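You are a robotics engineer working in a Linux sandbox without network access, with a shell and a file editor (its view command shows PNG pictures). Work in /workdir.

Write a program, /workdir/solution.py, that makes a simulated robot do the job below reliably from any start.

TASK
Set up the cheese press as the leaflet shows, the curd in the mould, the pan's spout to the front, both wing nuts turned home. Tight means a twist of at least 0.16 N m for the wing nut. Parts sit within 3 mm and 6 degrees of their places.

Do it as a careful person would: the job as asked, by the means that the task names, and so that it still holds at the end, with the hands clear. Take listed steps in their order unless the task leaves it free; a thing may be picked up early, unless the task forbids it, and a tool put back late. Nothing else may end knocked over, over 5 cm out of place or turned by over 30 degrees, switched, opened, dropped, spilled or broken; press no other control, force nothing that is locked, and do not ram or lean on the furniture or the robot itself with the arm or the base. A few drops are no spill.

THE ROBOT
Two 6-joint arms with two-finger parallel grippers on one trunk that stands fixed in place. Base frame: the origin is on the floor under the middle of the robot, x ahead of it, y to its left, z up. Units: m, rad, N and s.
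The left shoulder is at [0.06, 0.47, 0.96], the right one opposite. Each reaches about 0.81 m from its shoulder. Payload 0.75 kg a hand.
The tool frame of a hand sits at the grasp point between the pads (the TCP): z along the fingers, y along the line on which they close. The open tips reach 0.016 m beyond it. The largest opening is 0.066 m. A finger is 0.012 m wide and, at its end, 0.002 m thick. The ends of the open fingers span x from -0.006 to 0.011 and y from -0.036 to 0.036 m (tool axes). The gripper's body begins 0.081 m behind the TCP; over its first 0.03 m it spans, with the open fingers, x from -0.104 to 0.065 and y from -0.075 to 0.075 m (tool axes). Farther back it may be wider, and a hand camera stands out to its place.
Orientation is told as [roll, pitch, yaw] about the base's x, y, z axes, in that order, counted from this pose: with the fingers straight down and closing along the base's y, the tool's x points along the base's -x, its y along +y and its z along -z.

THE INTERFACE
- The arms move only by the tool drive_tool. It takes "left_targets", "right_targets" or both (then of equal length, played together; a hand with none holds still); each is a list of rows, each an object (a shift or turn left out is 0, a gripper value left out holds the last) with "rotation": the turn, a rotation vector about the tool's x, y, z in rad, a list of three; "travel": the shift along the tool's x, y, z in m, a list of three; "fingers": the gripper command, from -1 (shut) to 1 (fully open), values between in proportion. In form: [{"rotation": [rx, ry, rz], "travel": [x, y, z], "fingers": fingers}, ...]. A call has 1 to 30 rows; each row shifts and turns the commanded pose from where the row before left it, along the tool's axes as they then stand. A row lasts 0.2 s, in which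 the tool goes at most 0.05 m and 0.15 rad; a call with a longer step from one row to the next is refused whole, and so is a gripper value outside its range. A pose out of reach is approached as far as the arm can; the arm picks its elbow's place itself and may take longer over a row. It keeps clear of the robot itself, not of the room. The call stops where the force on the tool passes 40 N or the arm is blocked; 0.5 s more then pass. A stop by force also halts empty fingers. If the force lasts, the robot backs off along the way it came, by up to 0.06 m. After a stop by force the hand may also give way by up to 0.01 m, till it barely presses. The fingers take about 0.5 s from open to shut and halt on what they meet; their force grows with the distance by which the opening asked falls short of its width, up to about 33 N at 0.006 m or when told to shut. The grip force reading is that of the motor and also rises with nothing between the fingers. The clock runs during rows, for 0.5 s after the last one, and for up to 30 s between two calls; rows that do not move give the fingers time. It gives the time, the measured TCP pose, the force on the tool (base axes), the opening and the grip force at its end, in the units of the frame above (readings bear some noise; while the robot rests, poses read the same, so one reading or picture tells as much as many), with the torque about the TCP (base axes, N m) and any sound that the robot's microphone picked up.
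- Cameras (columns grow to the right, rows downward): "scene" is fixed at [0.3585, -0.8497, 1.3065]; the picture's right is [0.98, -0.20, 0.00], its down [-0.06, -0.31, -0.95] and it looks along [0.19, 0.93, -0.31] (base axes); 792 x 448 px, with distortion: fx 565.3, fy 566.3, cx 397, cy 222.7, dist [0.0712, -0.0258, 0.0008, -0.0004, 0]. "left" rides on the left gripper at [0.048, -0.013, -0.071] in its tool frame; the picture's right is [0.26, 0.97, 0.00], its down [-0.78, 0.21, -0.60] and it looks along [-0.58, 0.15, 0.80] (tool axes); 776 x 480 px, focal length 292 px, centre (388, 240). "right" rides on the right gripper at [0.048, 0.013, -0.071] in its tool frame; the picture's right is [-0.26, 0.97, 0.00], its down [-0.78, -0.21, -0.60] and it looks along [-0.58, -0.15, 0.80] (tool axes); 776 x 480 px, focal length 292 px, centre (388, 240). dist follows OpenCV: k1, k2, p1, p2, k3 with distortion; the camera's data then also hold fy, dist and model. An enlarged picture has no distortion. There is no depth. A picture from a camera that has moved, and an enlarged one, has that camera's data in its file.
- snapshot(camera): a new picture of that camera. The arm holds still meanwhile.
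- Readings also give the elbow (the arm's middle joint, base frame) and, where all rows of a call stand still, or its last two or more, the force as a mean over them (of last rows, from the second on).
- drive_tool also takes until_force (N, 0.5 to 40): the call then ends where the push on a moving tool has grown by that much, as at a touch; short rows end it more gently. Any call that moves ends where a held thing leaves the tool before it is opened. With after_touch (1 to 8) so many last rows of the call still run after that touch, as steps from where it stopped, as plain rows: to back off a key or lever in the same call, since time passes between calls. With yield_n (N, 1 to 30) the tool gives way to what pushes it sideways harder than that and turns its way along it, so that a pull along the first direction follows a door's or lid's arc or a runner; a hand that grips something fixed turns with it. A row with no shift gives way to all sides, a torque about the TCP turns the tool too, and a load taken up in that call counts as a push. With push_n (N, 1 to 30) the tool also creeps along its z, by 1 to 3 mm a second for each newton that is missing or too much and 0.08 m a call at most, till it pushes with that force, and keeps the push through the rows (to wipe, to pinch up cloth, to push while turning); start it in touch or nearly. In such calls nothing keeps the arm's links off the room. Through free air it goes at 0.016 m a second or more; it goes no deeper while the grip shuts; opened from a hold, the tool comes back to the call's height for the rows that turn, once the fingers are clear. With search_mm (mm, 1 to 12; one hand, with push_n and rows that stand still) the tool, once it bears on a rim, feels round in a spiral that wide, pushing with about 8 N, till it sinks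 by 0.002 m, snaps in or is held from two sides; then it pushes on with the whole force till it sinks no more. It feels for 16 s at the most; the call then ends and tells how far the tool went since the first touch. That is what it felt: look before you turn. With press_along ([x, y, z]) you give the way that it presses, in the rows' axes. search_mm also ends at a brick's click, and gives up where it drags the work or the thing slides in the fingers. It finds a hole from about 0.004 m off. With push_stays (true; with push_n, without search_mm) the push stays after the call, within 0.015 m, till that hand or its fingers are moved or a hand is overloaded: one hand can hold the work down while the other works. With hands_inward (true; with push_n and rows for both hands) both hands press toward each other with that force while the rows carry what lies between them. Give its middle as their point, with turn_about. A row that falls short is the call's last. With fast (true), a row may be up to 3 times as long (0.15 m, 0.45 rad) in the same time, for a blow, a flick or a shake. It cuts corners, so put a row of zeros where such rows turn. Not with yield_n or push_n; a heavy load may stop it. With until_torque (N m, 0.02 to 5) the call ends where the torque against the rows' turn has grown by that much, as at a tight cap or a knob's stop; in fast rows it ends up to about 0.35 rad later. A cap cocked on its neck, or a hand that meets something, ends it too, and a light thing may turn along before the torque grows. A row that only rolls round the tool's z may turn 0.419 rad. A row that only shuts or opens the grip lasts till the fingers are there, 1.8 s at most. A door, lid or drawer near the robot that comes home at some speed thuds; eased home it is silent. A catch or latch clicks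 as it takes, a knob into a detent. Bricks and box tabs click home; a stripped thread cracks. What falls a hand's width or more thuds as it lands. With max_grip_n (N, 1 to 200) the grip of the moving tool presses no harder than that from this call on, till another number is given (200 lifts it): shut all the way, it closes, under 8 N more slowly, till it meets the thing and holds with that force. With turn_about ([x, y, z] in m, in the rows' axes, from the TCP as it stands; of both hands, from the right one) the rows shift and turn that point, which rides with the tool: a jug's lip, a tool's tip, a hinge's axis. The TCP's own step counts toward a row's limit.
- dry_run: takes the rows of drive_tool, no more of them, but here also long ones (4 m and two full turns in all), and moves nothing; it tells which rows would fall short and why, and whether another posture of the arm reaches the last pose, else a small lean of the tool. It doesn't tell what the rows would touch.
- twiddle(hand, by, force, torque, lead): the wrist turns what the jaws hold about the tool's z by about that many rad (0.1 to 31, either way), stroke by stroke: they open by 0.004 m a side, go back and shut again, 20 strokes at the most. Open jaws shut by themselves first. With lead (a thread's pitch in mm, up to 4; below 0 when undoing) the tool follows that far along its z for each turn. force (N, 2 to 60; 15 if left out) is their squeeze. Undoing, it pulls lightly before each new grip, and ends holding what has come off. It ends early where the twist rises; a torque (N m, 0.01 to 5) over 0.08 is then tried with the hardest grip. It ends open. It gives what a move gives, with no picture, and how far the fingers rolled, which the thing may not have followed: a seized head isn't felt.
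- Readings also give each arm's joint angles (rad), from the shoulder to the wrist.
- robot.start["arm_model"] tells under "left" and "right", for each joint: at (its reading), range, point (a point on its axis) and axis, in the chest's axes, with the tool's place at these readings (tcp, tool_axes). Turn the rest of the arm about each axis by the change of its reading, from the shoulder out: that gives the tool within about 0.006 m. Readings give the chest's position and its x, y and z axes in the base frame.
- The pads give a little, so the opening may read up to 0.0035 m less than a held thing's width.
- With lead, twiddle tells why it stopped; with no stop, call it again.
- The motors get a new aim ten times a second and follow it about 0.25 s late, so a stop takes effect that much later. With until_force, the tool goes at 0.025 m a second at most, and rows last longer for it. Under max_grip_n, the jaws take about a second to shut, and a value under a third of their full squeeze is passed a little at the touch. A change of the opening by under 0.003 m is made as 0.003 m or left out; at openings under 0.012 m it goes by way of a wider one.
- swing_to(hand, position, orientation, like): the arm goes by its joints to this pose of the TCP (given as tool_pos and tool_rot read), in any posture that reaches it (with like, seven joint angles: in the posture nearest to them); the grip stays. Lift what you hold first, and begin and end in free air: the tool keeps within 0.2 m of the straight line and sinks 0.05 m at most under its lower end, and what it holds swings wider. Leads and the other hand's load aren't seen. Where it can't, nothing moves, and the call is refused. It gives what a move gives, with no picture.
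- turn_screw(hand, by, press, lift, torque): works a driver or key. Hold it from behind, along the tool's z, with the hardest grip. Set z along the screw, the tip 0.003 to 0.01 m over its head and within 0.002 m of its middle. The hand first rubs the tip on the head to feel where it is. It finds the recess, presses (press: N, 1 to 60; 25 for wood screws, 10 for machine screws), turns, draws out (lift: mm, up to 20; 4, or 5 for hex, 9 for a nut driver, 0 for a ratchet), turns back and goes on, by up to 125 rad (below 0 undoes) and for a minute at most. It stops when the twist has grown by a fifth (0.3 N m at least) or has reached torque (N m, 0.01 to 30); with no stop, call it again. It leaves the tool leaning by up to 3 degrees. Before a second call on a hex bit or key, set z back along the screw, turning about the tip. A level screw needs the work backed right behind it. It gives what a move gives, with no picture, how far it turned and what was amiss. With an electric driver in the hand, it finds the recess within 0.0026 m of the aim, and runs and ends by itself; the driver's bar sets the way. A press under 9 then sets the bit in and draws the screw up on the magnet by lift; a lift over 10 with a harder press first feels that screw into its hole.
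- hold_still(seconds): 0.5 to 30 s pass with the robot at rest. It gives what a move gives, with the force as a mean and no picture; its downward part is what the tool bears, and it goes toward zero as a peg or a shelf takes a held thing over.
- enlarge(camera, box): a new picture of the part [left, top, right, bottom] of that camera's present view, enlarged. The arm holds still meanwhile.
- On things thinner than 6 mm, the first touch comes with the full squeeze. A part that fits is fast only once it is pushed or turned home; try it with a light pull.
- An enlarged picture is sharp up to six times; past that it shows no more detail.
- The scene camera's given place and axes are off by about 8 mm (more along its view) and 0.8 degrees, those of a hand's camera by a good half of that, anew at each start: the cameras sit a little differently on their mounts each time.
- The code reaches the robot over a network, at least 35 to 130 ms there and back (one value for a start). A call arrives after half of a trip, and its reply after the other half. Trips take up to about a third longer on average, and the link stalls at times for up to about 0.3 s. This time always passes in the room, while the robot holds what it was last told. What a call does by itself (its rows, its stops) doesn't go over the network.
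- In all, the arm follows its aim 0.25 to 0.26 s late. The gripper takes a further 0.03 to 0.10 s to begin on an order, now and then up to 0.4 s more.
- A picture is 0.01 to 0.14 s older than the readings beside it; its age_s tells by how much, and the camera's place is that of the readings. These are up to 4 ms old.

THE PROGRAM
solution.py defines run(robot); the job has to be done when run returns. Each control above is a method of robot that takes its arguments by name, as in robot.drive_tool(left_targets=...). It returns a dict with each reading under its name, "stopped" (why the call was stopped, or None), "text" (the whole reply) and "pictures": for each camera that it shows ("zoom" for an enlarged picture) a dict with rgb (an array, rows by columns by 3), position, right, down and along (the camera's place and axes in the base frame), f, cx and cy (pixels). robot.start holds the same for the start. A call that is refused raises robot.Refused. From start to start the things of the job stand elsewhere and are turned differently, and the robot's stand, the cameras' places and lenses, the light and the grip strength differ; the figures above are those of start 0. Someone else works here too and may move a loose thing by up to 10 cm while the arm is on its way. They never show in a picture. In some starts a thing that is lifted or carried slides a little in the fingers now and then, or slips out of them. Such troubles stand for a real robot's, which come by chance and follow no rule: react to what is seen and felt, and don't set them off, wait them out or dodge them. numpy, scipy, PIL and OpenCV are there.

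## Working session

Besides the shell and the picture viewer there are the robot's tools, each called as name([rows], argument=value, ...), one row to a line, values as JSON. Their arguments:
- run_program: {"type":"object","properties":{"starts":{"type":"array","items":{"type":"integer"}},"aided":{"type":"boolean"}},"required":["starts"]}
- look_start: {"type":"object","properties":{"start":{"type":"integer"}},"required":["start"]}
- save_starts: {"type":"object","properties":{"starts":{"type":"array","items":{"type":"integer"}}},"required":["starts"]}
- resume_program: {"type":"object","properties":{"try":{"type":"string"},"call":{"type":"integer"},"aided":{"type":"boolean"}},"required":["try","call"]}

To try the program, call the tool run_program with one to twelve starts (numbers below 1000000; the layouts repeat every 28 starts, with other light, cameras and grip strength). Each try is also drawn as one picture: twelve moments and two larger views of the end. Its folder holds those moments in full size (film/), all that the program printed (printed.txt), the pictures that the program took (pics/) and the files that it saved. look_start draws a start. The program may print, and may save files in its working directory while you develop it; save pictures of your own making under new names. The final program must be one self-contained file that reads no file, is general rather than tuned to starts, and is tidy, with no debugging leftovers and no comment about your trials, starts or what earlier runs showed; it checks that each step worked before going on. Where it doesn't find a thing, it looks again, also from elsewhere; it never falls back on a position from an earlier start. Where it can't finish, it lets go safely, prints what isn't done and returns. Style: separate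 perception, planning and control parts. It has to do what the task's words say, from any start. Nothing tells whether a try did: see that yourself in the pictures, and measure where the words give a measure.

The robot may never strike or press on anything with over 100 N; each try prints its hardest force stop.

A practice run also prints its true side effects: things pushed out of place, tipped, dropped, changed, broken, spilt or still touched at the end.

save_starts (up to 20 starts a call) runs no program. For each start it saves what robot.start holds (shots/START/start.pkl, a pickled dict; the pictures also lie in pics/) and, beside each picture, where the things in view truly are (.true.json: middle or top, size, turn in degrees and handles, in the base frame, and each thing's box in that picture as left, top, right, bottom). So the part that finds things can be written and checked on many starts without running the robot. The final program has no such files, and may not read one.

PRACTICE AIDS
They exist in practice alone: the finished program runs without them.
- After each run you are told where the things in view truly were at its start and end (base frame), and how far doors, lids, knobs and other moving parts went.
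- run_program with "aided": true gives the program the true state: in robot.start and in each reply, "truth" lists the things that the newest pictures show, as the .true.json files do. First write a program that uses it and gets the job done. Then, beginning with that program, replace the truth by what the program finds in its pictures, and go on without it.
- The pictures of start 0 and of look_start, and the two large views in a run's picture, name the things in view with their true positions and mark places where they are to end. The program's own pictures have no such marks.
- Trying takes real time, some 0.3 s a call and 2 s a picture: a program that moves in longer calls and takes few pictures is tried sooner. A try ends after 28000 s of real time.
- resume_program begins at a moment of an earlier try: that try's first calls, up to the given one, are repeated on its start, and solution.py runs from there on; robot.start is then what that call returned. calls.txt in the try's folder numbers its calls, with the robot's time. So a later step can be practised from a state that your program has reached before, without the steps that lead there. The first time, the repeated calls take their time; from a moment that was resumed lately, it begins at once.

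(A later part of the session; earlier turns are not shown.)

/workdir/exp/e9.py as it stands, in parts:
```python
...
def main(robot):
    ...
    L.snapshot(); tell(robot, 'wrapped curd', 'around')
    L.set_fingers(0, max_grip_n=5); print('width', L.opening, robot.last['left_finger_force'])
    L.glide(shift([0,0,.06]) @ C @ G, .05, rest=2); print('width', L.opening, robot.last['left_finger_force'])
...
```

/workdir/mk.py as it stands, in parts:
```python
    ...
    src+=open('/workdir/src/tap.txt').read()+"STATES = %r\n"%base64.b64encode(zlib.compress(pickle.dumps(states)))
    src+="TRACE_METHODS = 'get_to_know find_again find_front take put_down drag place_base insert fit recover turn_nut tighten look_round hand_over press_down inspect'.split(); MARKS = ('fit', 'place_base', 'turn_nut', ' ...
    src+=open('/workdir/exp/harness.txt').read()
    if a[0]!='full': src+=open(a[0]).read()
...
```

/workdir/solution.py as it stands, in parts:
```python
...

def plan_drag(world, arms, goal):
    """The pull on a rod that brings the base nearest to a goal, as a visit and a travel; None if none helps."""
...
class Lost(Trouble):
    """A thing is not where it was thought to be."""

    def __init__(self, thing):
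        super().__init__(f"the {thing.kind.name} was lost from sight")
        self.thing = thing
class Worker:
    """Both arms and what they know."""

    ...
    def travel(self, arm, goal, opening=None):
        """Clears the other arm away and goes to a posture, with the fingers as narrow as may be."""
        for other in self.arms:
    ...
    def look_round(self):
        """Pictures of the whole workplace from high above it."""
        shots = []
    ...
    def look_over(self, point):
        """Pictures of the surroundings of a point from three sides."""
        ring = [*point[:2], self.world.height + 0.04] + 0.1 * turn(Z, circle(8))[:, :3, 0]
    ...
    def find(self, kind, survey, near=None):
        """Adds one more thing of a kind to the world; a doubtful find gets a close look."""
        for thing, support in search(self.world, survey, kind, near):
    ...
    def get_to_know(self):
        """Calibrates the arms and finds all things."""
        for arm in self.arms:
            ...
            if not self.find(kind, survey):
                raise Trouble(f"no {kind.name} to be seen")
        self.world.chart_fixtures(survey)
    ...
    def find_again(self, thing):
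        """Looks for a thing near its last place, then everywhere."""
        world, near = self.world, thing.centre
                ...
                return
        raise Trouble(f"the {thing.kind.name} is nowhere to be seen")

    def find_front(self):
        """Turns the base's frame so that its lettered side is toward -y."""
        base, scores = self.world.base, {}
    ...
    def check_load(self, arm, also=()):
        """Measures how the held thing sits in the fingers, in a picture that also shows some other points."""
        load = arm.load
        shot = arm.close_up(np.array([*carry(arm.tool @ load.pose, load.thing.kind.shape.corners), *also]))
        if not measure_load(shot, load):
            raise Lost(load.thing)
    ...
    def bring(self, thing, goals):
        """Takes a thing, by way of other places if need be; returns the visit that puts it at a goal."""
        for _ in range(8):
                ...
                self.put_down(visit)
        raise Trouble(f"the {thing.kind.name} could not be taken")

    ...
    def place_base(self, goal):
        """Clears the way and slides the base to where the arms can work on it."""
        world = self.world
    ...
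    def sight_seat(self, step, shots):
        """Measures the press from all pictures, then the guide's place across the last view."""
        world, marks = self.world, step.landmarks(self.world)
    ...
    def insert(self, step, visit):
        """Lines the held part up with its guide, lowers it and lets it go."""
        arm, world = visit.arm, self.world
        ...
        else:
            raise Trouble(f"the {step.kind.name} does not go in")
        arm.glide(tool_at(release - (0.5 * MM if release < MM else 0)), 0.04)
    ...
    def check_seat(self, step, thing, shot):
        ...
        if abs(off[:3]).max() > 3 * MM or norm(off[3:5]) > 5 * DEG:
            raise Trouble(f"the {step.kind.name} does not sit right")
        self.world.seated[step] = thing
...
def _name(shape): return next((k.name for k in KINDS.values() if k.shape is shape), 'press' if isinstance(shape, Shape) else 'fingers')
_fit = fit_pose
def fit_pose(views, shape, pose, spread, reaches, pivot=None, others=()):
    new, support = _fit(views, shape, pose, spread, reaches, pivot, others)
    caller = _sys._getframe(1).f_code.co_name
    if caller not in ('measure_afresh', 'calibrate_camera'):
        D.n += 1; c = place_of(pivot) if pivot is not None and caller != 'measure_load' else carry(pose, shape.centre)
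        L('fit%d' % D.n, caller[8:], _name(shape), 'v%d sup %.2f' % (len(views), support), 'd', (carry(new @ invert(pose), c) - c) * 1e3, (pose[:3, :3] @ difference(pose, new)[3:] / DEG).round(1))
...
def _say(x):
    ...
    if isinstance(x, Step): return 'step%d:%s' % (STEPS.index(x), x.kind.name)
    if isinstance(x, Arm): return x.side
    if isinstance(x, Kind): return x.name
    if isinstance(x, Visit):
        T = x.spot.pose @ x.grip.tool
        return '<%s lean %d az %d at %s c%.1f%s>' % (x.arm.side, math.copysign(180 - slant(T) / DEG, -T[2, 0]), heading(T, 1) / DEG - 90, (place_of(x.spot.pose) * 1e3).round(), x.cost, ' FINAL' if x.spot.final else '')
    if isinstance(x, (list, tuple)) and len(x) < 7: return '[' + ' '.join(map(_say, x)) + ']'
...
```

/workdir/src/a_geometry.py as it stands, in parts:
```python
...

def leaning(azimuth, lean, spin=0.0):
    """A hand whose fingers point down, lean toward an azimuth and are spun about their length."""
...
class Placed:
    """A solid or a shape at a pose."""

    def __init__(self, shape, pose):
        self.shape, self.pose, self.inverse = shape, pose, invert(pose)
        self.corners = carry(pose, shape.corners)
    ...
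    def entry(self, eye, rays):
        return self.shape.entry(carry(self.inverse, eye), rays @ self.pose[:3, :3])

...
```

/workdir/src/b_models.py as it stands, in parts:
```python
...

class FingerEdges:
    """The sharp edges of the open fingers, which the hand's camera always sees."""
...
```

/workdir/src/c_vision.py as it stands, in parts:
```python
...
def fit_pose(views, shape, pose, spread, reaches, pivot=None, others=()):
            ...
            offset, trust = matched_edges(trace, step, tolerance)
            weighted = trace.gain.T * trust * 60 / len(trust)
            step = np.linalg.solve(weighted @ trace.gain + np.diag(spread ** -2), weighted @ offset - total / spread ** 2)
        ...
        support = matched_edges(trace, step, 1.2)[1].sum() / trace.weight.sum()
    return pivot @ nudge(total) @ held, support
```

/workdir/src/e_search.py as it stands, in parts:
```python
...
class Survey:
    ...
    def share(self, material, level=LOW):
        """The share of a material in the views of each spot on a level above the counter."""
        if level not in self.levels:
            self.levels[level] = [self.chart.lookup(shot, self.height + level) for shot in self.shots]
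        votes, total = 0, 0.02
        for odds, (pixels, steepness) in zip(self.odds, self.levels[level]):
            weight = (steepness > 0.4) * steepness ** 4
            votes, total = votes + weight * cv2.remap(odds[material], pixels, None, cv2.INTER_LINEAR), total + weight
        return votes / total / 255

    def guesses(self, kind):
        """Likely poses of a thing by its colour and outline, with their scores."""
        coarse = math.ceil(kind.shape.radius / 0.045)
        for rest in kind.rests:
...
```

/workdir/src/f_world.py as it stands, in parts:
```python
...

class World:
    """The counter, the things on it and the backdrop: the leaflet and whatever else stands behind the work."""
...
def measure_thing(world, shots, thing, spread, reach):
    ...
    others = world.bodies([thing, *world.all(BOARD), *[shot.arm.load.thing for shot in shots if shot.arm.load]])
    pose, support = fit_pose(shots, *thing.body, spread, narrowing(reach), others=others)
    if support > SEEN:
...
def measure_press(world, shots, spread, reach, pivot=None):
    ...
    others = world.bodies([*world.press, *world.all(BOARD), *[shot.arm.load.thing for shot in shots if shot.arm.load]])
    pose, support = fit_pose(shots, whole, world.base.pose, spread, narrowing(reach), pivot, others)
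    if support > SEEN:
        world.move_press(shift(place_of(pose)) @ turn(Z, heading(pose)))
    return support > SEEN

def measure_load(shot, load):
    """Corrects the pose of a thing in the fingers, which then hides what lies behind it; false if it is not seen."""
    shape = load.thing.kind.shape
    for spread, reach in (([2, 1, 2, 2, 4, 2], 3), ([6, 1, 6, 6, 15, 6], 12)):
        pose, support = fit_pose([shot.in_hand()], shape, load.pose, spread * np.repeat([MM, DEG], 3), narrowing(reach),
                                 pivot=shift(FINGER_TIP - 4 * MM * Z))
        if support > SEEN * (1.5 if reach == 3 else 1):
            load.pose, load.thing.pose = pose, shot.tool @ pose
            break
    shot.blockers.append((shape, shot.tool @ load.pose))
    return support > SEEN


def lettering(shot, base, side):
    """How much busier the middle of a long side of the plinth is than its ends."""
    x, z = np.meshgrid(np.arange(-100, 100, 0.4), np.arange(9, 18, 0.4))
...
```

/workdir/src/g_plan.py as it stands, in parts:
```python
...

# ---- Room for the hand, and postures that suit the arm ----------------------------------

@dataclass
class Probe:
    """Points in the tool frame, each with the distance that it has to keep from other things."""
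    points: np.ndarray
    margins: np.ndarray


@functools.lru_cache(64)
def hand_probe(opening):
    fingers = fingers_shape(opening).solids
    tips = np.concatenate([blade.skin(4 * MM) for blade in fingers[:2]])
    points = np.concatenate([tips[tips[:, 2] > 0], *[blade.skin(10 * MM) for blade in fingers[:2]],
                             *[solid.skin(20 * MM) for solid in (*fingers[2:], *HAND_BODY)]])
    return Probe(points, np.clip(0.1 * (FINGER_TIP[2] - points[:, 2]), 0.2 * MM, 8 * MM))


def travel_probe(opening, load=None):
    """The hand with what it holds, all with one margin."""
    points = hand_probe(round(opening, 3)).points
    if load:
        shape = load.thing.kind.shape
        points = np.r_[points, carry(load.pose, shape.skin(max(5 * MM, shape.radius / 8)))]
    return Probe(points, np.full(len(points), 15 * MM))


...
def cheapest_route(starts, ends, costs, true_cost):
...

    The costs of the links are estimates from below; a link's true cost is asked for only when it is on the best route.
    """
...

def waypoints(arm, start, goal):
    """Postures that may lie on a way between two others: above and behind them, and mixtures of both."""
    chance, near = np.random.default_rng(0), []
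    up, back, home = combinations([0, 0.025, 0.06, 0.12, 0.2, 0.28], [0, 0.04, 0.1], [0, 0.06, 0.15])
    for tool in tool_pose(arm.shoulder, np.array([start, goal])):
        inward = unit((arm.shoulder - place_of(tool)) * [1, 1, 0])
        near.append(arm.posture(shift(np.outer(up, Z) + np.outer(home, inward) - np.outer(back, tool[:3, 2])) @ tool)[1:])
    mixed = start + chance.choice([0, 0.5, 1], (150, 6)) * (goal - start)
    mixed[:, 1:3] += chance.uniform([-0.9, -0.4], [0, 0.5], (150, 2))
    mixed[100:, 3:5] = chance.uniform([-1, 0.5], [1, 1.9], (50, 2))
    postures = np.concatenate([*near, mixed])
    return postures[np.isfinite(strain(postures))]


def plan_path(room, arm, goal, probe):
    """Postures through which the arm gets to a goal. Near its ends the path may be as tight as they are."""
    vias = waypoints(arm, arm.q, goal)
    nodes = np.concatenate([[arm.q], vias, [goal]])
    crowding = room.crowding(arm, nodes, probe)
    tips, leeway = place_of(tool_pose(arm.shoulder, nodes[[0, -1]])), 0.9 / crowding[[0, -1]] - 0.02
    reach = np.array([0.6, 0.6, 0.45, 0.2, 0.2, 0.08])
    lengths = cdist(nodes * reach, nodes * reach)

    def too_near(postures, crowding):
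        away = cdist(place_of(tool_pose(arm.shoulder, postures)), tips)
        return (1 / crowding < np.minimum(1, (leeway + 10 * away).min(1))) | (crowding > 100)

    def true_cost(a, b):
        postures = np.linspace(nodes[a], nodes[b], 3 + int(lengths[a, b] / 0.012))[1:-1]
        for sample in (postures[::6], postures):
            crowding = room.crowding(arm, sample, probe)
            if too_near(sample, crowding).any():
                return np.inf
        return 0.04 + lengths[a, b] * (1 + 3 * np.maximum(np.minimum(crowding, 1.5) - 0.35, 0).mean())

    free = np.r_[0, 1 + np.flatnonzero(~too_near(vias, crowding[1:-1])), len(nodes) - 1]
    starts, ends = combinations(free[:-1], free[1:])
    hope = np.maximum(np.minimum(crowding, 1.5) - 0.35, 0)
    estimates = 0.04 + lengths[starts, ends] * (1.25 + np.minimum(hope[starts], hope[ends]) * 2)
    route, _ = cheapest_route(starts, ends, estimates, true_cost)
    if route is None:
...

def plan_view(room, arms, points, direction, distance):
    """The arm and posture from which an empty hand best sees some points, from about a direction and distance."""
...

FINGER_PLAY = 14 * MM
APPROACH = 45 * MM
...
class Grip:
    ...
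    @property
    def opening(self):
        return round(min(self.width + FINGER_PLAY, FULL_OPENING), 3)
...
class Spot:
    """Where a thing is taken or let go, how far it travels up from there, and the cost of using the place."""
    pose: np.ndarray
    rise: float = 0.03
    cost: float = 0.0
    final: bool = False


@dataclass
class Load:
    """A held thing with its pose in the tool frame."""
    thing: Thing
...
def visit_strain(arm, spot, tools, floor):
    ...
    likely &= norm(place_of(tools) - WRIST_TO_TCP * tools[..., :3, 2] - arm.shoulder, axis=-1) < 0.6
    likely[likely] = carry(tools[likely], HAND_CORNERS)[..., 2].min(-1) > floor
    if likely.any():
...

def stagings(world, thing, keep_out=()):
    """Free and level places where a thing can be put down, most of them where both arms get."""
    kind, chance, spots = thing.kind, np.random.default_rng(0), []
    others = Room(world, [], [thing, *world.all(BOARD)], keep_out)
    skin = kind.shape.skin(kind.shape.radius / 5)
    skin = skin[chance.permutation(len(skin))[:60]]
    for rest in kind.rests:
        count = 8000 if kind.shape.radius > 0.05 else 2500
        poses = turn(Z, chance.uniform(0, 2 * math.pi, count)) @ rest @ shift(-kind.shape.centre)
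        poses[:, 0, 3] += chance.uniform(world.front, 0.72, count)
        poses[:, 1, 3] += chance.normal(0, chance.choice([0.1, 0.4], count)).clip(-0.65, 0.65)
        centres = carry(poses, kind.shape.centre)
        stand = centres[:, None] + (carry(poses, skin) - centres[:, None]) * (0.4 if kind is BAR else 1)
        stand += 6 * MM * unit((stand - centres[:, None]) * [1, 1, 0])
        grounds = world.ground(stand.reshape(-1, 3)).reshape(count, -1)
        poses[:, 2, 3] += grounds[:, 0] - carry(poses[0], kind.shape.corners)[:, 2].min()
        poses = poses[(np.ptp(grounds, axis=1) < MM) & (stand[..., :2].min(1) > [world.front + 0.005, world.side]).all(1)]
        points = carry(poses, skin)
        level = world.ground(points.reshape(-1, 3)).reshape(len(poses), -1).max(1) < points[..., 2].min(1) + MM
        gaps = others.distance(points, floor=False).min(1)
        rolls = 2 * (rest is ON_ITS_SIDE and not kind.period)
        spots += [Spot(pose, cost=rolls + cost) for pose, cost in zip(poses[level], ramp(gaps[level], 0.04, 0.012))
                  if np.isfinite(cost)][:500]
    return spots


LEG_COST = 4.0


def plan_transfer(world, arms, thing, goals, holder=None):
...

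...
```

```bash
cd /workdir && pkill -f t27.py; cat /tmp/p0.txt /tmp/p1.txt | grep -E "==|TROUBLE|drags|Error" | cut -c1-120 | tail -n +18 | grep -A4 -E "== (10|12|13|14|15|16|17)"; cat > ed.py <<'E'
def sub(f,a,b):
    f='/workdir/'+f; s=open(f).read(); assert s.count(a)==1,(f,s.count(a),a[:80]); open(f,'w').write(s.replace(a,b))
def between(f,a,b,new):
    """replace from a up to (not including) b; b None = end of file"""
    f='/workdir/'+f; s=open(f).read(); assert s.count(a)==1,(f,s.count(a),a); i=s.index(a); j=len(s) if b is None else s.index(b,i+1); open(f,'w').write(s[:i]+new+s[j:])
E
python3 - <<'E'
from ed import *
# geometry: Placed may be any affine map
sub('src/a_geometry.py','''    """A solid or a shape at a pose."""

    def __init__(self, shape, pose):
        self.shape, self.pose, self.inverse = shape, pose, invert(pose)''','''    """A solid or a shape at a pose, which may also squeeze it."""

    def __init__(self, shape, pose):
        self.shape, self.pose, self.inverse = shape, pose, np.linalg.inv(pose)''')
sub('src/a_geometry.py','rays @ self.pose[:3, :3])','rays @ self.inverse[:3, :3].T)')
sub('src/b_models.py','''class FingerEdges:''','''def hand_shape(opening):
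    return Shape(*fingers_shape(opening).solids, *HAND_BODY)


class FingerEdges:''')
# vision
sub('src/c_vision.py','weighted = trace.gain.T * trust * 60 / len(trust)','weighted = trace.gain.T * trust * min(60 / len(trust), 0.4)')
sub('src/c_vision.py','''    return pivot @ nudge(total) @ held, support
''','''    return pivot @ nudge(total) @ held, support


def seek_pose(views, shape, pose, spread, reaches, pivot=None, others=()):
    """Like fit_pose; where that finds few edges, it is tried again from guesses round the first."""
    best = fit_pose(views, shape, pose, spread, reaches, pivot, others)
    if best[1] < 0.5 and reaches[0] > 5 * MM:
        pivot = shift(carry(pose, shape.centre)) if pivot is None else pivot
        for step in np.random.default_rng(0).choice([-1.5, 0, 1.5], (8, 6)) * spread:
            guess = pivot @ nudge(step) @ invert(pivot)
            other = fit_pose(views, shape, guess @ pose, spread, reaches, guess @ pivot, others)
            best = other if other[1] > best[1] + 0.04 else best
    return best
''')
between('src/e_search.py','''        if level not in self.levels:''','''    def guesses''','''        if level not in self.levels:
            votes, total = 0, 0.02
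            for shot, odds in zip(self.shots, self.odds):
                pixels, steepness = self.chart.lookup(shot, self.height + level)
                weight = (steepness > 0.4) * steepness ** 4
                votes += weight * np.array([cv2.remap(layer, pixels, None, cv2.INTER_LINEAR) for layer in odds.values()])
                total += weight
            self.levels[level] = dict(zip(self.odds[0], votes / total / 255))
        return self.levels[level][material]

''')
# world
sub('src/f_world.py','pose, support = fit_pose(shots, *thing.body, spread, narrowing(reach), others=others)','pose, support = seek_pose(shots, *thing.body, spread, narrowing(reach), others=others)')
sub('src/f_world.py','pose, support = fit_pose(shots, whole, world.base.pose','pose, support = seek_pose(shots, whole, world.base.pose')
sub('src/f_world.py','''        world.move_press(shift(place_of(pose)) @ turn(Z, heading(pose)))''','''        world.move_press(levelled(pose))''')
sub('src/a_geometry.py','''def leaning(''','''def levelled(pose):
    return shift(place_of(pose)) @ turn(Z, heading(pose))


def leaning(''')
between('src/f_world.py','def measure_load','def lettering','''def measure_load(shot, load):
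    """Corrects the pose of a thing in the fingers, which then hides what lies behind it; false if it is not seen."""
    shape, views, pivot = load.shape, [shot.in_hand()], shift(FINGER_TIP - 4 * MM * Z)
    scale = np.repeat([MM, DEG], 3)
    pose, support = fit_pose(views, shape, load.pose, scale * [2, 1, 2, 2, 4, 2], narrowing(3), pivot)
    if support < max(SEEN, 0.9 * load.support):
        slid = seek_pose(views, shape, load.pose, scale * [5, 1, 5, 3, 10, 3], narrowing(10), pivot)
        pose, support = slid if slid[1] > support + 0.04 else (pose, support)
    if support > SEEN:
        load.pose, load.support, load.thing.pose = pose, support, shot.tool @ pose
    shot.blockers.append((shape, shot.tool @ load.pose))
    return support > SEEN


''')
sub('src/f_world.py','''class World:''','''@dataclass
class Load:
    """A held thing: its pose in the tool frame, the opening that holds it and how well it was last seen."""
    thing: Thing
    pose: np.ndarray
    width: float
    support: float = 0.5

    @property
    def shape(self):
        """The curd gives between the fingers."""
        shape = self.thing.kind.shape
        if self.thing.kind is not CURD:
            return shape
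        squeeze = np.diag([1, min(1, (self.width + SQUEEZE_SLACK) / np.ptp(shape.corners[:, 0])), 1, 1])
        axes = self.pose @ shift(-place_of(invert(self.pose)) * 0)
        axes = shift(-place_of(axes)) @ axes
        return Shape(Placed(shape, invert(axes) @ squeeze @ axes))


SQUEEZE_SLACK = 1 * MM


class World:''')
sub('src/f_world.py','''        axes = self.pose @ shift(-place_of(invert(self.pose)) * 0)
        axes = shift(-place_of(axes)) @ axes
''','''        axes = shift(-place_of(self.pose)) @ self.pose
''')
between('src/g_plan.py','''@dataclass
class Load:''','''@dataclass
class Visit''','')
E
cat > t30.py <<'E'
exec(open('dev.py').read())
# curd squeeze check
for run,s in (('020_start3',3),('020_start5',5)):
    arms,_,h=load_survey(survey_run(s),n=0); a=arms['left']; log=pickle.load(open(f'runs/{run}/log.pkl','rb')); W=load_world(s)
    f=sorted(glob.glob(f'runs/{run}/pics/*zoom*.png'))[-1]; a.note([e for e in log if 'left_width' in e][-1]); sh=Shot(picture(f),a); c=W.all(CURD)[0]
    held=invert(sh.tool)@shift(.03*Z)@c.pose; held[1,3]-=carry(held,[0,0,.047])[1]
    for SQUEEZE_SLACK in np.array([0,1,2,3,5])*MM:
        L=Load(Thing(CURD,c.pose),held,a.opening); ok=measure_load(Shot(picture(f),a),L); print(s,a.opening,SQUEEZE_SLACK,ok,L.support,(place_of(L.pose)-place_of(held))*1e3)
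        if SQUEEZE_SLACK==2*MM: Image.fromarray(draw(sh.in_hand(),[(L.shape,L.pose)])).save('/tmp/c%d.png'%s)
E
python3 t30.py; python3 sheet.py /tmp/a.png 2 0.8 /tmp/c3.png /tmp/c5.png
```

```text
== 13 base [0.52 0.12] -67 -> [0.42 0.12] -82 cost 20.5 front 0.33 9s
  drags ['l100', 'l44', 'l12'] left 2 13s
   TROUBLE bar no way to bring the bar to its place 3s
3 0.0544 0.0 True 0.3076496763683223 [ 2.98 -0.42 -4.03]
3 0.0544 0.001 True 0.44114172806457674 [ 4.64 -0.09  0.26]
3 0.0544 0.002 True 0.44478432087222863 [3.97 0.04 1.29]
3 0.0544 0.003 True 0.41957715929595046 [3.23 0.18 2.44]
3 0.0544 0.005 True 0.38450494676910024 [1.76 0.4  4.66]
5 0.0562 0.0 True 0.4252282001132544 [ 2.48 -0.23  3.24]
5 0.0562 0.001 True 0.3511980962534835 [ 2.29 -0.15  3.49]
5 0.0562 0.002 True 0.324807636766364 [1.9  0.16 4.13]
5 0.0562 0.003 False 0.5 [0. 0. 0.]
5 0.0562 0.005 True 0.3106846139890831 [-0.99  0.53  8.03]
```

View /tmp/a.png

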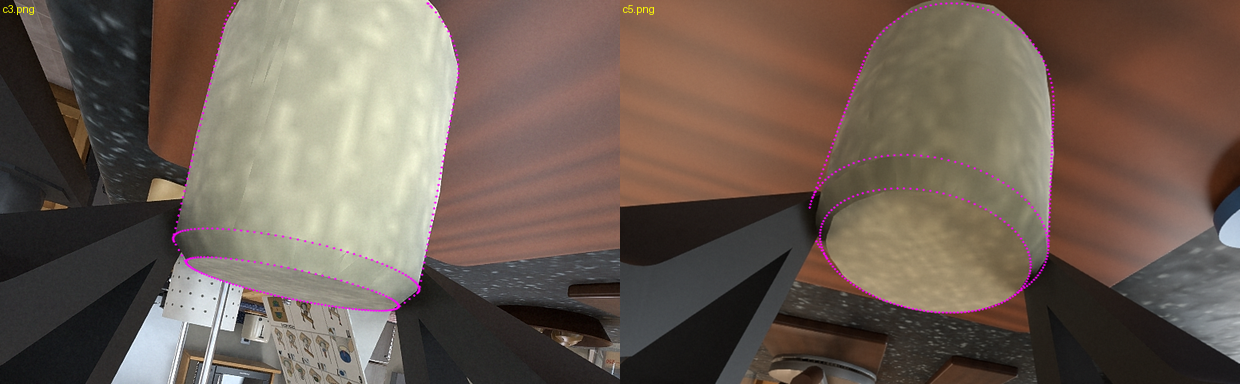

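```bash
cd /workdir && cat > t30.py <<'E'
exec(open('dev.py').read())
for run,s in (('020_start3',3),('020_start5',5)):
    arms,_,h=load_survey(survey_run(s),n=0); a=arms['left']; log=pickle.load(open(f'runs/{run}/log.pkl','rb')); W=load_world(s)
    print([(e['name'][:3],round(e['time_s'],1),e['left_width'],e['left_finger_force']) for e in log[-5:] if 'left_width' in e])
    fs=sorted(glob.glob(f'runs/{run}/pics/*zoom*.png')); a.opening=.066; c=W.all(CURD)[0]; pre=Shot(picture(fs[-2]),a); c.pose,u=fit_pose([pre],*c.body,doubt(3,2,2,0),narrowing(6))
    k=[e for e in log if 'left_width' in e and e['kw'].get('max_grip_n')==5][-1]; a.note(k); held=invert(a.tool)@c.pose; held[1,3]-=carry(held,[0,0,.047])[1]
    a.note([e for e in log if 'left_width' in e][-1]); sh=Shot(picture(fs[-1]),a); best=[]
    for sy in (.82,.85,.88,.91):
      for b in (1,1.03,1.06,1.09):
       for bz in (0,1):
        A=shift(-CURD.shape.centre); R=shift(-place_of(held))@held; yy=R[1,:3]*[1,1,0]; yy/=norm(yy); Q=np.eye(4); Q[:3,:3]=sy*np.outer(yy,yy)+b*np.outer(np.cross(Z,yy),np.cross(Z,yy))+(b if bz else 1)*np.outer(Z,Z)
        S=Shape(Placed(CURD.shape,invert(A)@Q@A)); p,u=fit_pose([sh.in_hand()],S,held,doubt(3,3,2,2),narrowing(5)); best.append((u,sy,b,bz,difference(held,p)*np.repeat([1e3,1/DEG],3),S,p))
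    best.sort(key=lambda x:-x[0])
    for x in best[:5]: print(s,'%.2f'%x[0],x[1:4],x[4])
    Image.fromarray(draw(sh.in_hand(),[best[0][5:]])).save('/tmp/c%d.png'%s)
E
python3 t30.py; python3 sheet.py /tmp/a.png 2 1 /tmp/c3.png /tmp/c5.png
```

```text
[('dri', 260.8, 0.0659, 0.1), ('dri', 261.8, 0.0659, 0.0), ('dri', 263.7, 0.057, 1.7), ('dri', 265.8, 0.0544, 3.1)]
3 0.47 (0.82, 1.06, 0) [-1.56  4.22  0.54  0.48 -0.    1.  ]
3 0.47 (0.82, 1.09, 0) [-1.49  3.94  0.53  0.6   0.04  1.26]
3 0.47 (0.82, 1.06, 1) [-1.57  4.28 -1.09  0.48  0.    1.  ]
3 0.47 (0.82, 1.03, 0) [-1.64  4.49  0.55  0.34 -0.04  0.63]
3 0.46 (0.82, 1.09, 1) [-1.49  4.03 -1.93  0.61  0.03  1.33]
[('dri', 220.9, 0.0659, 0.0), ('dri', 221.9, 0.0659, 0.2), ('dri', 223.2, 0.0581, 7.1), ('dri', 224.8, 0.0562, 2.9)]
5 0.46 (0.91, 1.09, 0) [ 4.12  0.53 -2.26 -0.07  0.87  4.51]
5 0.44 (0.88, 1.03, 0) [ 1.63  0.21 -0.7  -0.04  0.25  4.  ]
5 0.44 (0.88, 1.09, 0) [ 0.82  0.74 -0.77  0.74  1.93  1.95]
5 0.43 (0.85, 1.03, 0) [-1.79  0.35  0.81  0.64  1.37  1.82]
5 0.43 (0.85, 1.06, 0) [-2.    0.48  0.72  0.83  2.11  1.59]
```

View /tmp/a.png

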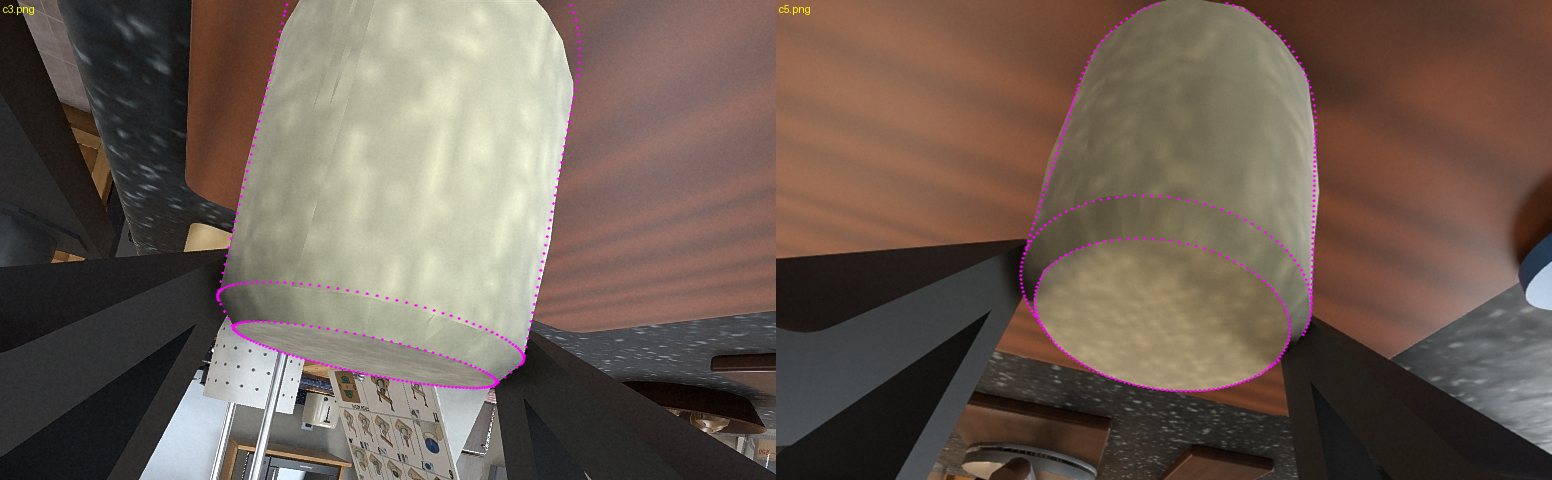

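```bash
cd /workdir && python3 - <<'E'
from ed import *
sub('src/a_geometry.py','''    """A solid or a shape at a pose, which may also squeeze it."""

    def __init__(self, shape, pose):
        self.shape, self.pose, self.inverse = shape, pose, np.linalg.inv(pose)''','''    """A solid or a shape at a pose."""

    def __init__(self, shape, pose):
        self.shape, self.pose, self.inverse = shape, pose, invert(pose)''')
sub('src/a_geometry.py','rays @ self.inverse[:3, :3].T)','rays @ self.pose[:3, :3])')
between('src/f_world.py','''@dataclass
class Load:''','class World:','''@dataclass
class Load:
    """A held thing: its pose in the tool frame, its width there and how well it was last seen."""
    thing: Thing
    pose: np.ndarray
    width: float
    support: float = 0.5


''')
between('src/f_world.py','def measure_load','def lettering','''def measure_load(shot, load):
    """Corrects the pose of a thing in the fingers; false if it is not seen."""
    shape, views, pivot = load.thing.kind.shape, [shot.in_hand()], shift(FINGER_TIP - 4 * MM * Z)
    scale = np.repeat([MM, DEG], 3)
    pose, support = fit_pose(views, shape, load.pose, scale * [2, 1, 2, 2, 4, 2], narrowing(3), pivot)
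    if support < max(SEEN, 0.9 * load.support):
        slid = seek_pose(views, shape, load.pose, scale * [5, 1, 5, 3, 10, 3], narrowing(10), pivot)
        pose, support = slid if slid[1] > support + 0.04 else (pose, support)
    if support > SEEN:
        load.pose, load.support = pose, support
    return support > SEEN


''')
# ---- planning
sub('src/g_plan.py','''# ---- Room for the hand, and postures that suit the arm ----------------------------------
''','''CHANCE = np.random.default_rng(0)


# ---- Room for the hand, and postures that suit the arm ----------------------------------
''')
between('src/g_plan.py','def waypoints','def plan_view','''def waypoints(arm, start, goal):
    """Postures that may lie on a way between two others: round each of them, and mixtures of both."""
    near = []
    up, back, home = combinations([0, 0.025, 0.06, 0.12, 0.2, 0.28], [0, 0.04, 0.1], [0, 0.06, 0.15])
    for end in (start, goal):
        tool = tool_pose(arm.shoulder, end)
        inward = unit((arm.shoulder - place_of(tool)) * [1, 1, 0])
        near.append(arm.posture(shift(np.outer(up, Z) + np.outer(home, inward) - np.outer(back, tool[:3, 2])) @ tool)[1:])
        near.append(end + CHANCE.normal([0, -0.3, 0, 0, 0, 0], [0.2, 0.2, 0.25, 0.3, 0.4, 0.5], (40, 6)))
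    mixed = start + CHANCE.choice([0, 0.5, 1], (150, 6)) * (goal - start)
    mixed[:, 1:3] += CHANCE.uniform([-0.9, -0.4], [0, 0.5], (150, 2))
    mixed[100:, 3:5] = CHANCE.uniform([-1, 0.5], [1, 1.9], (50, 2))
    postures = np.concatenate([*near, mixed])
    return postures[np.isfinite(strain(postures))]


def plan_path(room, arm, goal):
    """Postures through which the arm gets to a goal. Near its ends the path may be as tight as they are.

    A load is kept low and over the counter where that can be done.
    """
    world, probe = room.world, travel_probe(arm.opening, arm.load)
    nodes = np.concatenate([[arm.q], waypoints(arm, arm.q, goal), [goal]])
    crowding = room.crowding(arm, nodes, probe)
    tips, leeway = place_of(tool_pose(arm.shoulder, nodes[[0, -1]])), 0.9 / crowding[[0, -1]] - 0.02
    reach = np.array([0.6, 0.6, 0.45, 0.2, 0.2, 0.08])
    lengths = cdist(nodes * reach, nodes * reach)

    def unease(postures, crowding):
        places = place_of(tool_pose(arm.shoulder, postures))
        allowed = (1 / crowding >= np.minimum(1, (leeway + 10 * cdist(places, tips)).min(1))) & (crowding < 100)
        costs = np.where(allowed, 3 * (crowding.clip(0.35, 1.5) - 0.35), np.inf)
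        if arm.load:
            margin = (places[:, :2] - [world.front, world.side]).min(1)
            costs += 6 * (1 - margin / 0.06).clip(0, 2) + 3 * (places[:, 2] - world.height)
        return costs

    def true_cost(a, b):
        postures = np.linspace(nodes[a], nodes[b], 3 + int(lengths[a, b] / 0.012))[1:-1]
        for sample in (postures[::6], postures):
            costs = unease(sample, room.crowding(arm, sample, probe))
            if np.isinf(costs).any():
                break
        return 0.04 + lengths[a, b] * (1 + costs.mean())

    costs = unease(nodes, crowding)
    costs[[0, -1]] = costs[[0, -1]].clip(0, 2)
    starts, ends = combinations(np.arange(len(nodes) - 1), np.arange(1, len(nodes)))
    estimates = 0.04 + (lengths[starts, ends] + 1e-6) * (1.25 + 0.4 * (costs[starts] + costs[ends]))
    route, _ = cheapest_route(starts, ends, estimates, true_cost)
    if route is None:
        raise Trouble(f"no free way for the {arm.side} arm")
    return nodes[route[1:]]


''')
sub('src/g_plan.py','''    The costs of the links are estimates from below; a link's true cost''','''    The costs of the links are estimates; a link's true cost''')
sub('src/g_plan.py','''    """Where a thing is taken or let go, how far it travels up from there, and the cost of using the place."""
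    pose: np.ndarray
    rise: float = 0.03
    cost: float = 0.0
    final: bool = False
''','''    """Where a thing is taken or let go, how far it travels up from there, and the cost of using the place.

    A spot with a giver lies in the air: there that arm hands the thing to the other.
    """
    pose: np.ndarray
    rise: float = 0.03
    cost: float = 0.0
    final: bool = False
    giver: "Arm" = None
''')
sub('src/g_plan.py','''    likely[likely] = carry(''','''    if spot.giver:
        outward = np.sign(arm.shoulder[1])
        likely &= ((tools[..., 1, 3] - spot.pose[1, 3]) * outward > 0.025) & (tools[..., 1, 2] * outward < -0.55)
    likely[likely] = carry(''')
between('src/g_plan.py','def stagings','LEG_COST = 4.0','''def stagings(world, thing, keep_out=()):
    """Free and level places where a thing can be put down, most of them where both arms get."""
    kind, spots = thing.kind, []
    others = Room(world, [], [thing, *world.all(BOARD)], keep_out)
    skin = CHANCE.permutation(kind.shape.skin(kind.shape.radius / 5))[:60]
    for rest in kind.rests:
        count = 8000 if kind.shape.radius > 0.05 else 2500
        poses = turn(Z, CHANCE.uniform(0, 2 * math.pi, count)) @ rest @ shift(-kind.shape.centre)
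        poses[:, 0, 3] += world.front + CHANCE.uniform(0.02, CHANCE.choice([0.2, 0.42], count))
        poses[:, 1, 3] += CHANCE.normal(0, CHANCE.choice([0.1, 0.4], count)).clip(-0.65, 0.65)
        centres = carry(poses, kind.shape.centre)
        stand = centres[:, None] + (carry(poses, skin) - centres[:, None]) * (0.4 if kind is BAR else 1)
        stand += 6 * MM * unit((stand - centres[:, None]) * [1, 1, 0])
        grounds = world.ground(stand.reshape(-1, 3)).reshape(count, -1)
        poses[:, 2, 3] += grounds[:, 0] - carry(poses[0], kind.shape.corners)[:, 2].min()
        margins = (stand[..., :2] - [world.front, world.side]).min((1, 2))
        chosen = (np.ptp(grounds, axis=1) < MM) & (margins > 0.012)
        poses, margins = poses[chosen], margins[chosen]
        points = carry(poses, skin)
        level = world.ground(points.reshape(-1, 3)).reshape(len(poses), -1).max(1) < points[..., 2].min(1) + MM
        costs = ramp(others.distance(points, floor=False).min(1), 0.04, 0.012) + ramp(margins, 0.06, 0.012)
        costs += 2 * (rest is ON_ITS_SIDE and not kind.period)
        usable = level & np.isfinite(costs)
        spots += [Spot(pose, cost=cost) for pose, cost in zip(poses[usable], costs[usable])][:500]
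    return [spots[index] for index in CHANCE.permutation(len(spots))]


def meeting_places(world, arms, thing):
    """Spots in the air at which a long thing can go from hand to hand."""
    if thing.kind is not BAR:
        return []
    ahead, aside, up, yaw = combinations([0.04, 0.08, 0.13], [-0.12, -0.06, 0, 0.06, 0.12], [0.07, 0.14, 0.22, 0.29],
                                         np.array([70, 90, 110]) * DEG)
    poses = shift(np.stack([world.front + ahead, aside, world.height + up], 1)) @ turn(Z, yaw)
    gaps = Room(world, arms, [thing]).distance(carry(poses, thing.kind.shape.skin(0.012))).min(1)
    costs = 1 + 3 * up + ramp(gaps, 0.05, 0.025)
    return [Spot(pose, cost=cost, giver=arm) for pose, cost in zip(poses, costs) if np.isfinite(cost) for arm in arms]


''')
between('src/g_plan.py','def plan_transfer',None,'''def plan_transfer(world, arms, thing, goals, rise=0.03):
    """The visits in which a thing is taken and put down, in turn, until it is at one of the goals.

    If an arm already holds the thing, the first visit is the one in which it is put down.
    """
    room, kind = Room(world, arms, [thing]), thing.kind
    holder = next((arm for arm in arms if arm.load), None)
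    grips = grips_for(kind) + ([Grip(invert(holder.load.pose), holder.load.width, np.inf)] if holder else [])
    variants = symmetries(kind) @ np.array([grip.tool for grip in grips])[:, None]
    hands = list(itertools.product(arms, grips))
    fees, sides = LEG_COST + np.array([grip.cost for _, grip in hands]), np.arange(len(hands)) // len(grips)

    def solve(spots):
        first_hand, end = len(spots), len(spots) + len(hands)
        visit = functools.cache(lambda spot, hand: best_visit(
            room, hands[hand - first_hand][0], spots[spot], kind, hands[hand - first_hand][1]))
        strains = np.array([np.concatenate([visit_strain(arm, spot, spot.pose @ variants, world.height).min(1)
                                            for arm in arms]) for spot in spots]) + 0.3
        if holder:
            strains[0] = np.inf
        spot_costs, finals = np.array([spot.cost for spot in spots]), np.array([spot.final for spot in spots])
        givers = np.array([arms.index(spot.giver) if spot.giver else -1 for spot in spots])
        at, by = np.nonzero(np.isfinite(strains))
        links = [(at, first_hand + by, np.where(finals[at] | (givers[at] == sides[by]), np.inf, strains[at, by] + fees[by])),
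                 (first_hand + by, at, np.where(givers[at] == 1 - sides[by], np.inf, strains[at, by] + spot_costs[at])),
                 (np.flatnonzero(finals), np.full(finals.sum(), end), np.zeros(finals.sum()))]
        if holder:
            links.append(([0], [first_hand + (arms.index(holder) + 1) * len(grips) - 1], [0]))

        def true_cost(a, b):
            if b == end or (holder and a == 0):
                return 0
            found = visit(min(a, b), max(a, b))
            return found.cost + (fees[b - first_hand] if a < b else spot_costs[b]) if found else np.inf

        route, cost = cheapest_route(*joined(links), true_cost)
        return route and [visit(*sorted(link)) for link in itertools.pairwise(route[bool(holder):-1])], cost

    direct = [Spot(thing.pose, rise), *goals]
    visits, cost = solve(direct)
    if cost > (1 if holder else 2) * LEG_COST + 2:
        spots, meetings = stagings(world, thing), meeting_places(world, arms, thing)
        visits, cost = solve(direct + meetings + spots[:len(spots) * 8 // max(8, len(grips))])
        if not visits:
            visits, cost = solve(direct + meetings + spots)
    if not visits:
        raise Trouble(f"no way to bring the {kind.name} to its place")
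    return visits


def plan_sightings(room, arm, tool, points):
    """Two postures round a tool pose from which the camera sees some points past the fingers and their load."""
    bearing, away, up = combinations(circle(12), [0.025, 0.05, 0.09], [0.005, 0.03, 0.07])
    offsets = turn(Z, bearing)[:, :3, 0] * away[:, None] + np.outer(up, Z)
    postures = np.r_[[arm.posture(tool)], arm.posture(shift(offsets) @ tool)]
    postures = postures[np.isfinite(strain(postures)) & (abs(postures - postures[0]).max(1) < 1)]
    crowding = room.crowding(arm, postures, travel_probe(arm.opening, arm.load))
    costs, sights = strain(postures) + ramp(crowding, 0.5, max(1.0, 1.01 * crowding[0])), []
    for index, place in enumerate(tool_pose(arm.shoulder, postures)):
        view = blank_view(place @ arm.mount)
        hiding = [(fingers_shape(arm.opening), place), (arm.load.thing.kind.shape, place @ arm.load.pose)]
        costs[index] += 8 * norm(place_of(place) - place_of(tool)) - 5 * math.sqrt(view.shows(points, hiding).mean())
        sights.append(unit(points.mean(0) - view.eye))
    first = costs.argmin()
    second = (costs - 4 * norm(np.array(sights) - sights[first], axis=1).clip(0, 0.45)).argmin()
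    return sorted(postures[[first, second]], key=lambda posture: norm(posture - arm.q))
''')
sub('src/c_vision.py','''TONES = ''','''def blank_view(pose):
    """What a hand camera would frame from a pose."""
    return View({"rgb": np.zeros((*PICTURE_SIZE[::-1], 3), np.uint8), "f": FOCAL_LENGTH,
                 "cx": PICTURE_SIZE[0] / 2, "cy": PICTURE_SIZE[1] / 2}, pose)


TONES = ''')
# ---- press
between('src/h_press.py','''        seat = world.base.pose @ self.seat
''','    def goals','''        seat = world.base.pose @ self.seat
        for step, guide in world.seated.items():
            if step.kind is self.guide:
                offset = (place_of(guide.pose) - place_of(seat)) * [1, 1, 0]
                seat = shift(offset * max(0, 1 - self.play * MM / max(norm(offset), 1e-9))) @ seat
        return seat

    def landmarks(self, world):
        """Points of the press that show where the part has to go."""
        if self.height > 150:
            rods = [self.x * MM] if self.x else [-ROD_X, ROD_X]
            return carry(world.base.pose, [(x, 0, ROD_TOP - down) for x in rods for down in (0, 0.01, 0.022)])
        if self.guide is BASE:
            return carry(world.base.pose, [solid.at for solid in (*RODS, *PEGS)])
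        ring = along_ring(self.kind.shape.high[0] * 1.15, (self.entry - self.height) * MM * Z, 1)[0]
        return carry(self.place(world), ring)

''')
sub('src/h_press.py','''    return np.min(costs, 0)


def circle_of''','''    return np.min(costs, 0)


def circle_of''')
between('src/h_press.py','def misplacement','def plan_workplace','''def misplacement(poses, goal):
    """How far poses of the base are from a goal; turns count much, as they are best made while there is room."""
    ends = np.outer([-0.16, 0.16], X)
    return np.sqrt(np.square(carry(poses, ends) - carry(goal, ends)).sum(-1).mean(-1))


''')
sub('src/h_press.py','costs = 2 * (way > 0.005) + 15 * way','costs = 2 * (way > 0.005) + 25 * way')
sub('src/h_press.py','''        taking = np.minimum(taking, LEG_COST) + [grip.cost for grip in grips]''','''        taking = np.minimum(taking, LEG_COST * (2 if kind is BAR else 1)) + [grip.cost for grip in grips]''')
# ---- control
sub('src/m_control.py','FRICTION = np.array([2.5, 2.0, 8.5, 1.2, 2.2, 4.0]) * 1e-3','FRICTION = np.array([2.8, 2.2, 7.8, 0.8, 2.0, 1.8]) * 1e-3')
sub('src/m_control.py','FRICTION_BY_LOAD = np.array([0, 0.65, 0, 0.45, 0.8, 0])','FRICTION_BY_LOAD = np.array([0, 0.67, 0, 0.3, 0.7, 0])')
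sub('src/m_control.py','''        self.aim, self.trim, self.load = None, np.zeros(6), None
        self.note(robot.start)
''','''        self.trim, self.load = np.zeros(6), None
        self.note(robot.start)
        self.aim, self.aim_is_known = self.reading, False
''')
sub('src/m_control.py','''        self.aim = aim

    def paced''','''        self.aim, self.aim_is_known = aim, True

    def paced''')
sub('src/m_control.py','''                self.swing(self.q)
                raise''','''                self.aim, self.aim_is_known = self.reading, False
                raise''')
sub('src/m_control.py','''        self.trim = np.zeros(6)
        self.follow(''','''        if not self.aim_is_known:
            self.swing(self.q)
        self.trim = np.zeros(6)
        self.follow(''')
between('src/m_control.py','    def settle','    def open','''    def settle(self, tool, tolerance=0.8 * MM):
        """Glides to a pose in free air and makes up for what the arm falls short; its height matters least."""
        for _ in range(4):
            self.glide(tool)
            self.trim += 0.4 * (self.posture(tool) - self.q).clip(-0.008, 0.008)
            if norm((place_of(self.tool) - place_of(tool)) * [1, 1, 0.6]) < tolerance:
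                break

    def relax(self):
        """Stops pulling or pushing."""
        self.send((self.reading - self.sag(self.q))[None].repeat(2, 0))

''')
between('src/m_control.py','''        frame = View(''','''        size = PICTURE''','''        pixels = blank_view(self.tool @ self.mount).project(points)[0].clip(0, PICTURE_SIZE)
''')
E
cat > src/n_skills.py <<'E'


# ---- Skills -----------------------------------------------------------------------------

class Lost(Trouble):
    """A thing is not where it was thought to be."""

    def __init__(self, thing):
        super().__init__(f"the {thing.kind.name} was lost from sight")
        self.thing = thing


class Worker:
    """Both arms and what they know."""

    PARK = np.array([-0.2, -0.8, 1.85, 0, 1.8, 0])
    LOOKOUTS = np.array([[0.29, 0.34, 0.75, 0.74, 1.63, 1.43], [0.7, -0.11, 1.35, 0.41, 1.23, 2.07],
                         [-0.31, 0.15, 1.0, 0.23, 1.41, 2.77], [-0.34, -0.53, 1.69, 0.67, 1.55, 1.22],
                         [0.75, -0.15, 1.2, 0, 1.95, 0], [1.14, -0.03, 1.29, -0.7, 1.4, -2.69],
                         [0.77, 0.13, 1.08, -0.45, 1.31, -2.56], [0.22, 0.3, 0.82, -0.93, 1.91, -2.85]])

    def __init__(self, robot):
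        self.arms = [Arm(robot, "right"), Arm(robot, "left")]
        self.world, self.lost = None, []

    # Getting about

    def room(self, arm=None):
        """What is in the way of an arm: all but its own load, and a hand that offers it something."""
        hands = [(hand_shape(other.opening), other.tool) for other in self.arms if other is not arm and other.load]
        return Room(self.world, self.arms, [arm.load.thing] if arm and arm.load else [], hands)

    def go(self, arm, goal):
        if np.isnan(goal).any():
            raise Trouble(f"the {arm.side} arm does not reach there")
        if abs(arm.q - goal).max() > 0.03:
            arm.go(plan_path(self.room(arm), arm, goal))

    def travel(self, arm, goal, opening=None):
        """Clears the other arm away and goes to a posture, with the fingers as narrow as may be."""
        for other in self.arms:
            if other is not arm and not other.load:
                self.go(other, self.PARK * other.mirror)
        if opening and opening < arm.opening - 3 * MM:
            arm.open(opening)
        self.go(arm, goal)
        if opening and opening > arm.opening + 3 * MM:
            arm.open(opening)

    def look_at(self, points, direction, distance):
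        arm, posture = plan_view(self.room(), self.arms, points, unit(direction), distance)
        self.travel(arm, posture, FULL_OPENING)
        return arm.close_up(points)

    # Finding things

    def look_round(self):
        """Pictures of the whole workplace from high above it."""
        shots = []
        for arm in self.arms:
            for posture in self.LOOKOUTS * arm.mirror:
                if self.world:
                    self.travel(arm, posture, FULL_OPENING)
                else:
                    arm.go([posture])
                shots.append(arm.snapshot())
            arm.go([self.PARK * arm.mirror])
        return shots

    def look_over(self, point):
        """Pictures of the surroundings of a point from three sides."""
        ring = [*point[:2], self.world.height + 0.04] + 0.1 * turn(Z, circle(8))[:, :3, 0]
        return [self.look_at(ring, np.array(direction), 0.24) for direction in ([-0.6, 0, 1], [0, -0.5, 1], [0, 0.5, 1])]

    def find(self, kind, survey, near=None):
        """Adds one more thing of a kind to the world; a doubtful find gets a close look."""
        for thing, support in search(self.world, survey, kind, near):
            if support < SURE and self.world.backdrop is not None:
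                shots = [self.look_at(thing.corners, np.array([-0.4, side, 1]), 0.14) for side in (-0.4, 0.4)]
                thing.pose, support = fit_pose(shots, *thing.body, doubt(5, 2, 5, 10), narrowing(8), others=self.world.bodies())
            if support > SEEN + 0.05:
                thing.pose = levelled(thing.pose) if kind in (BASE, BOARD) else thing.pose
                self.world.things.append(thing)
                return thing
        return None

    def get_to_know(self):
        """Calibrates the arms and finds all things."""
        for arm in self.arms:
            arm.swing(np.r_[arm.q[0], arm.q[1] - 0.3, arm.q[2:4], 1.9, arm.q[5]])
        shots = self.look_round()
        for arm in self.arms:
            calibrate_camera(arm, [shot for shot in shots if shot.arm is arm])
        for shot in shots:
            shot.calibrate()
        height, _ = calibrate_joints(self.arms, shots)
        self.world, survey = World(height), Survey(shots, height)
        for kind in (BOARD, BOARD, BASE):
            if not self.find(kind, survey):
                raise Trouble(f"no {kind.name} to be seen")
        self.world.chart_fixtures(survey)
        self.world.chart_counter(survey)
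        for kind in (GRID, FOLLOWER, PAN, CURD, BAR, MOULD, NUT, NUT, PUSHER, WASHER, WASHER, SPRING, SPRING):
            if not self.find(kind, survey) and not self.find(kind, Survey(self.look_round(), height)):
                raise Trouble(f"no {kind.name} to be seen")
        self.world.chart_counter(survey)

    def find_again(self, thing):
        """Looks for a thing near its last place, then everywhere."""
        world = self.world
        for near in (thing.centre, None):
            survey = Survey(self.look_round() if near is None else self.look_over(near), world.height)
            known, world.things = world.things, [other for other in world.things if other is not thing]
            try:
                found = self.find(thing.kind, survey, near)
            finally:
                world.things = known
            if found and thing.kind is BASE:
                world.move_press(found.pose @ turn(Z, math.pi * (found.pose[:3, 0] @ thing.pose[:3, 0] < 0)))
            elif found:
                thing.pose = found.pose
            if found:
                return
        raise Trouble(f"the {thing.kind.name} is nowhere to be seen")

    def find_front(self):
        """Turns the base's frame so that its lettered side is toward -y."""
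        base, scores = self.world.base, {}
        for side in sorted((-1, 1), key=lambda side: side * base.pose[0, 1]):
            face = carry(base.pose, [(x, side * 0.081, 0.014) for x in np.linspace(-0.1, 0.1, 9)])
            shot = self.look_at(np.r_[face, face + 0.03 * Z], side * base.pose[:3, 1] + 0.8 * Z, 0.2)
            if not measure_press(self.world, [shot], doubt(4, 1, 0, 2), 8):
                raise Lost(base)
            scores[side] = lettering(shot, base, side)
            if not 2.5 < scores[side] < 8:
                break
        side = max(scores, key=scores.get)
        if (side > 0) == (scores[side] > 2.5):
            base.pose = base.pose @ turn(Z, math.pi)

    # Taking and putting down

    def take(self, thing, visit):
        """Grips and lifts a thing, unless it lies so differently that the plan has to be made anew."""
        arm, grip, planned = visit.arm, visit.grip, thing.corners
        self.travel(arm, arm.posture(thing.pose @ grip.tool @ shift(-APPROACH * Z)), grip.opening)
        if not measure_thing(self.world, [arm.close_up(thing.corners, 1.6)], thing, doubt(4, 1.5, 4, 8), 10):
            raise Lost(thing)
        if norm(thing.corners - planned, axis=1).max() > 0.012:
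            return
        arm.glide(thing.pose @ grip.tool @ shift(-0.018 * Z))
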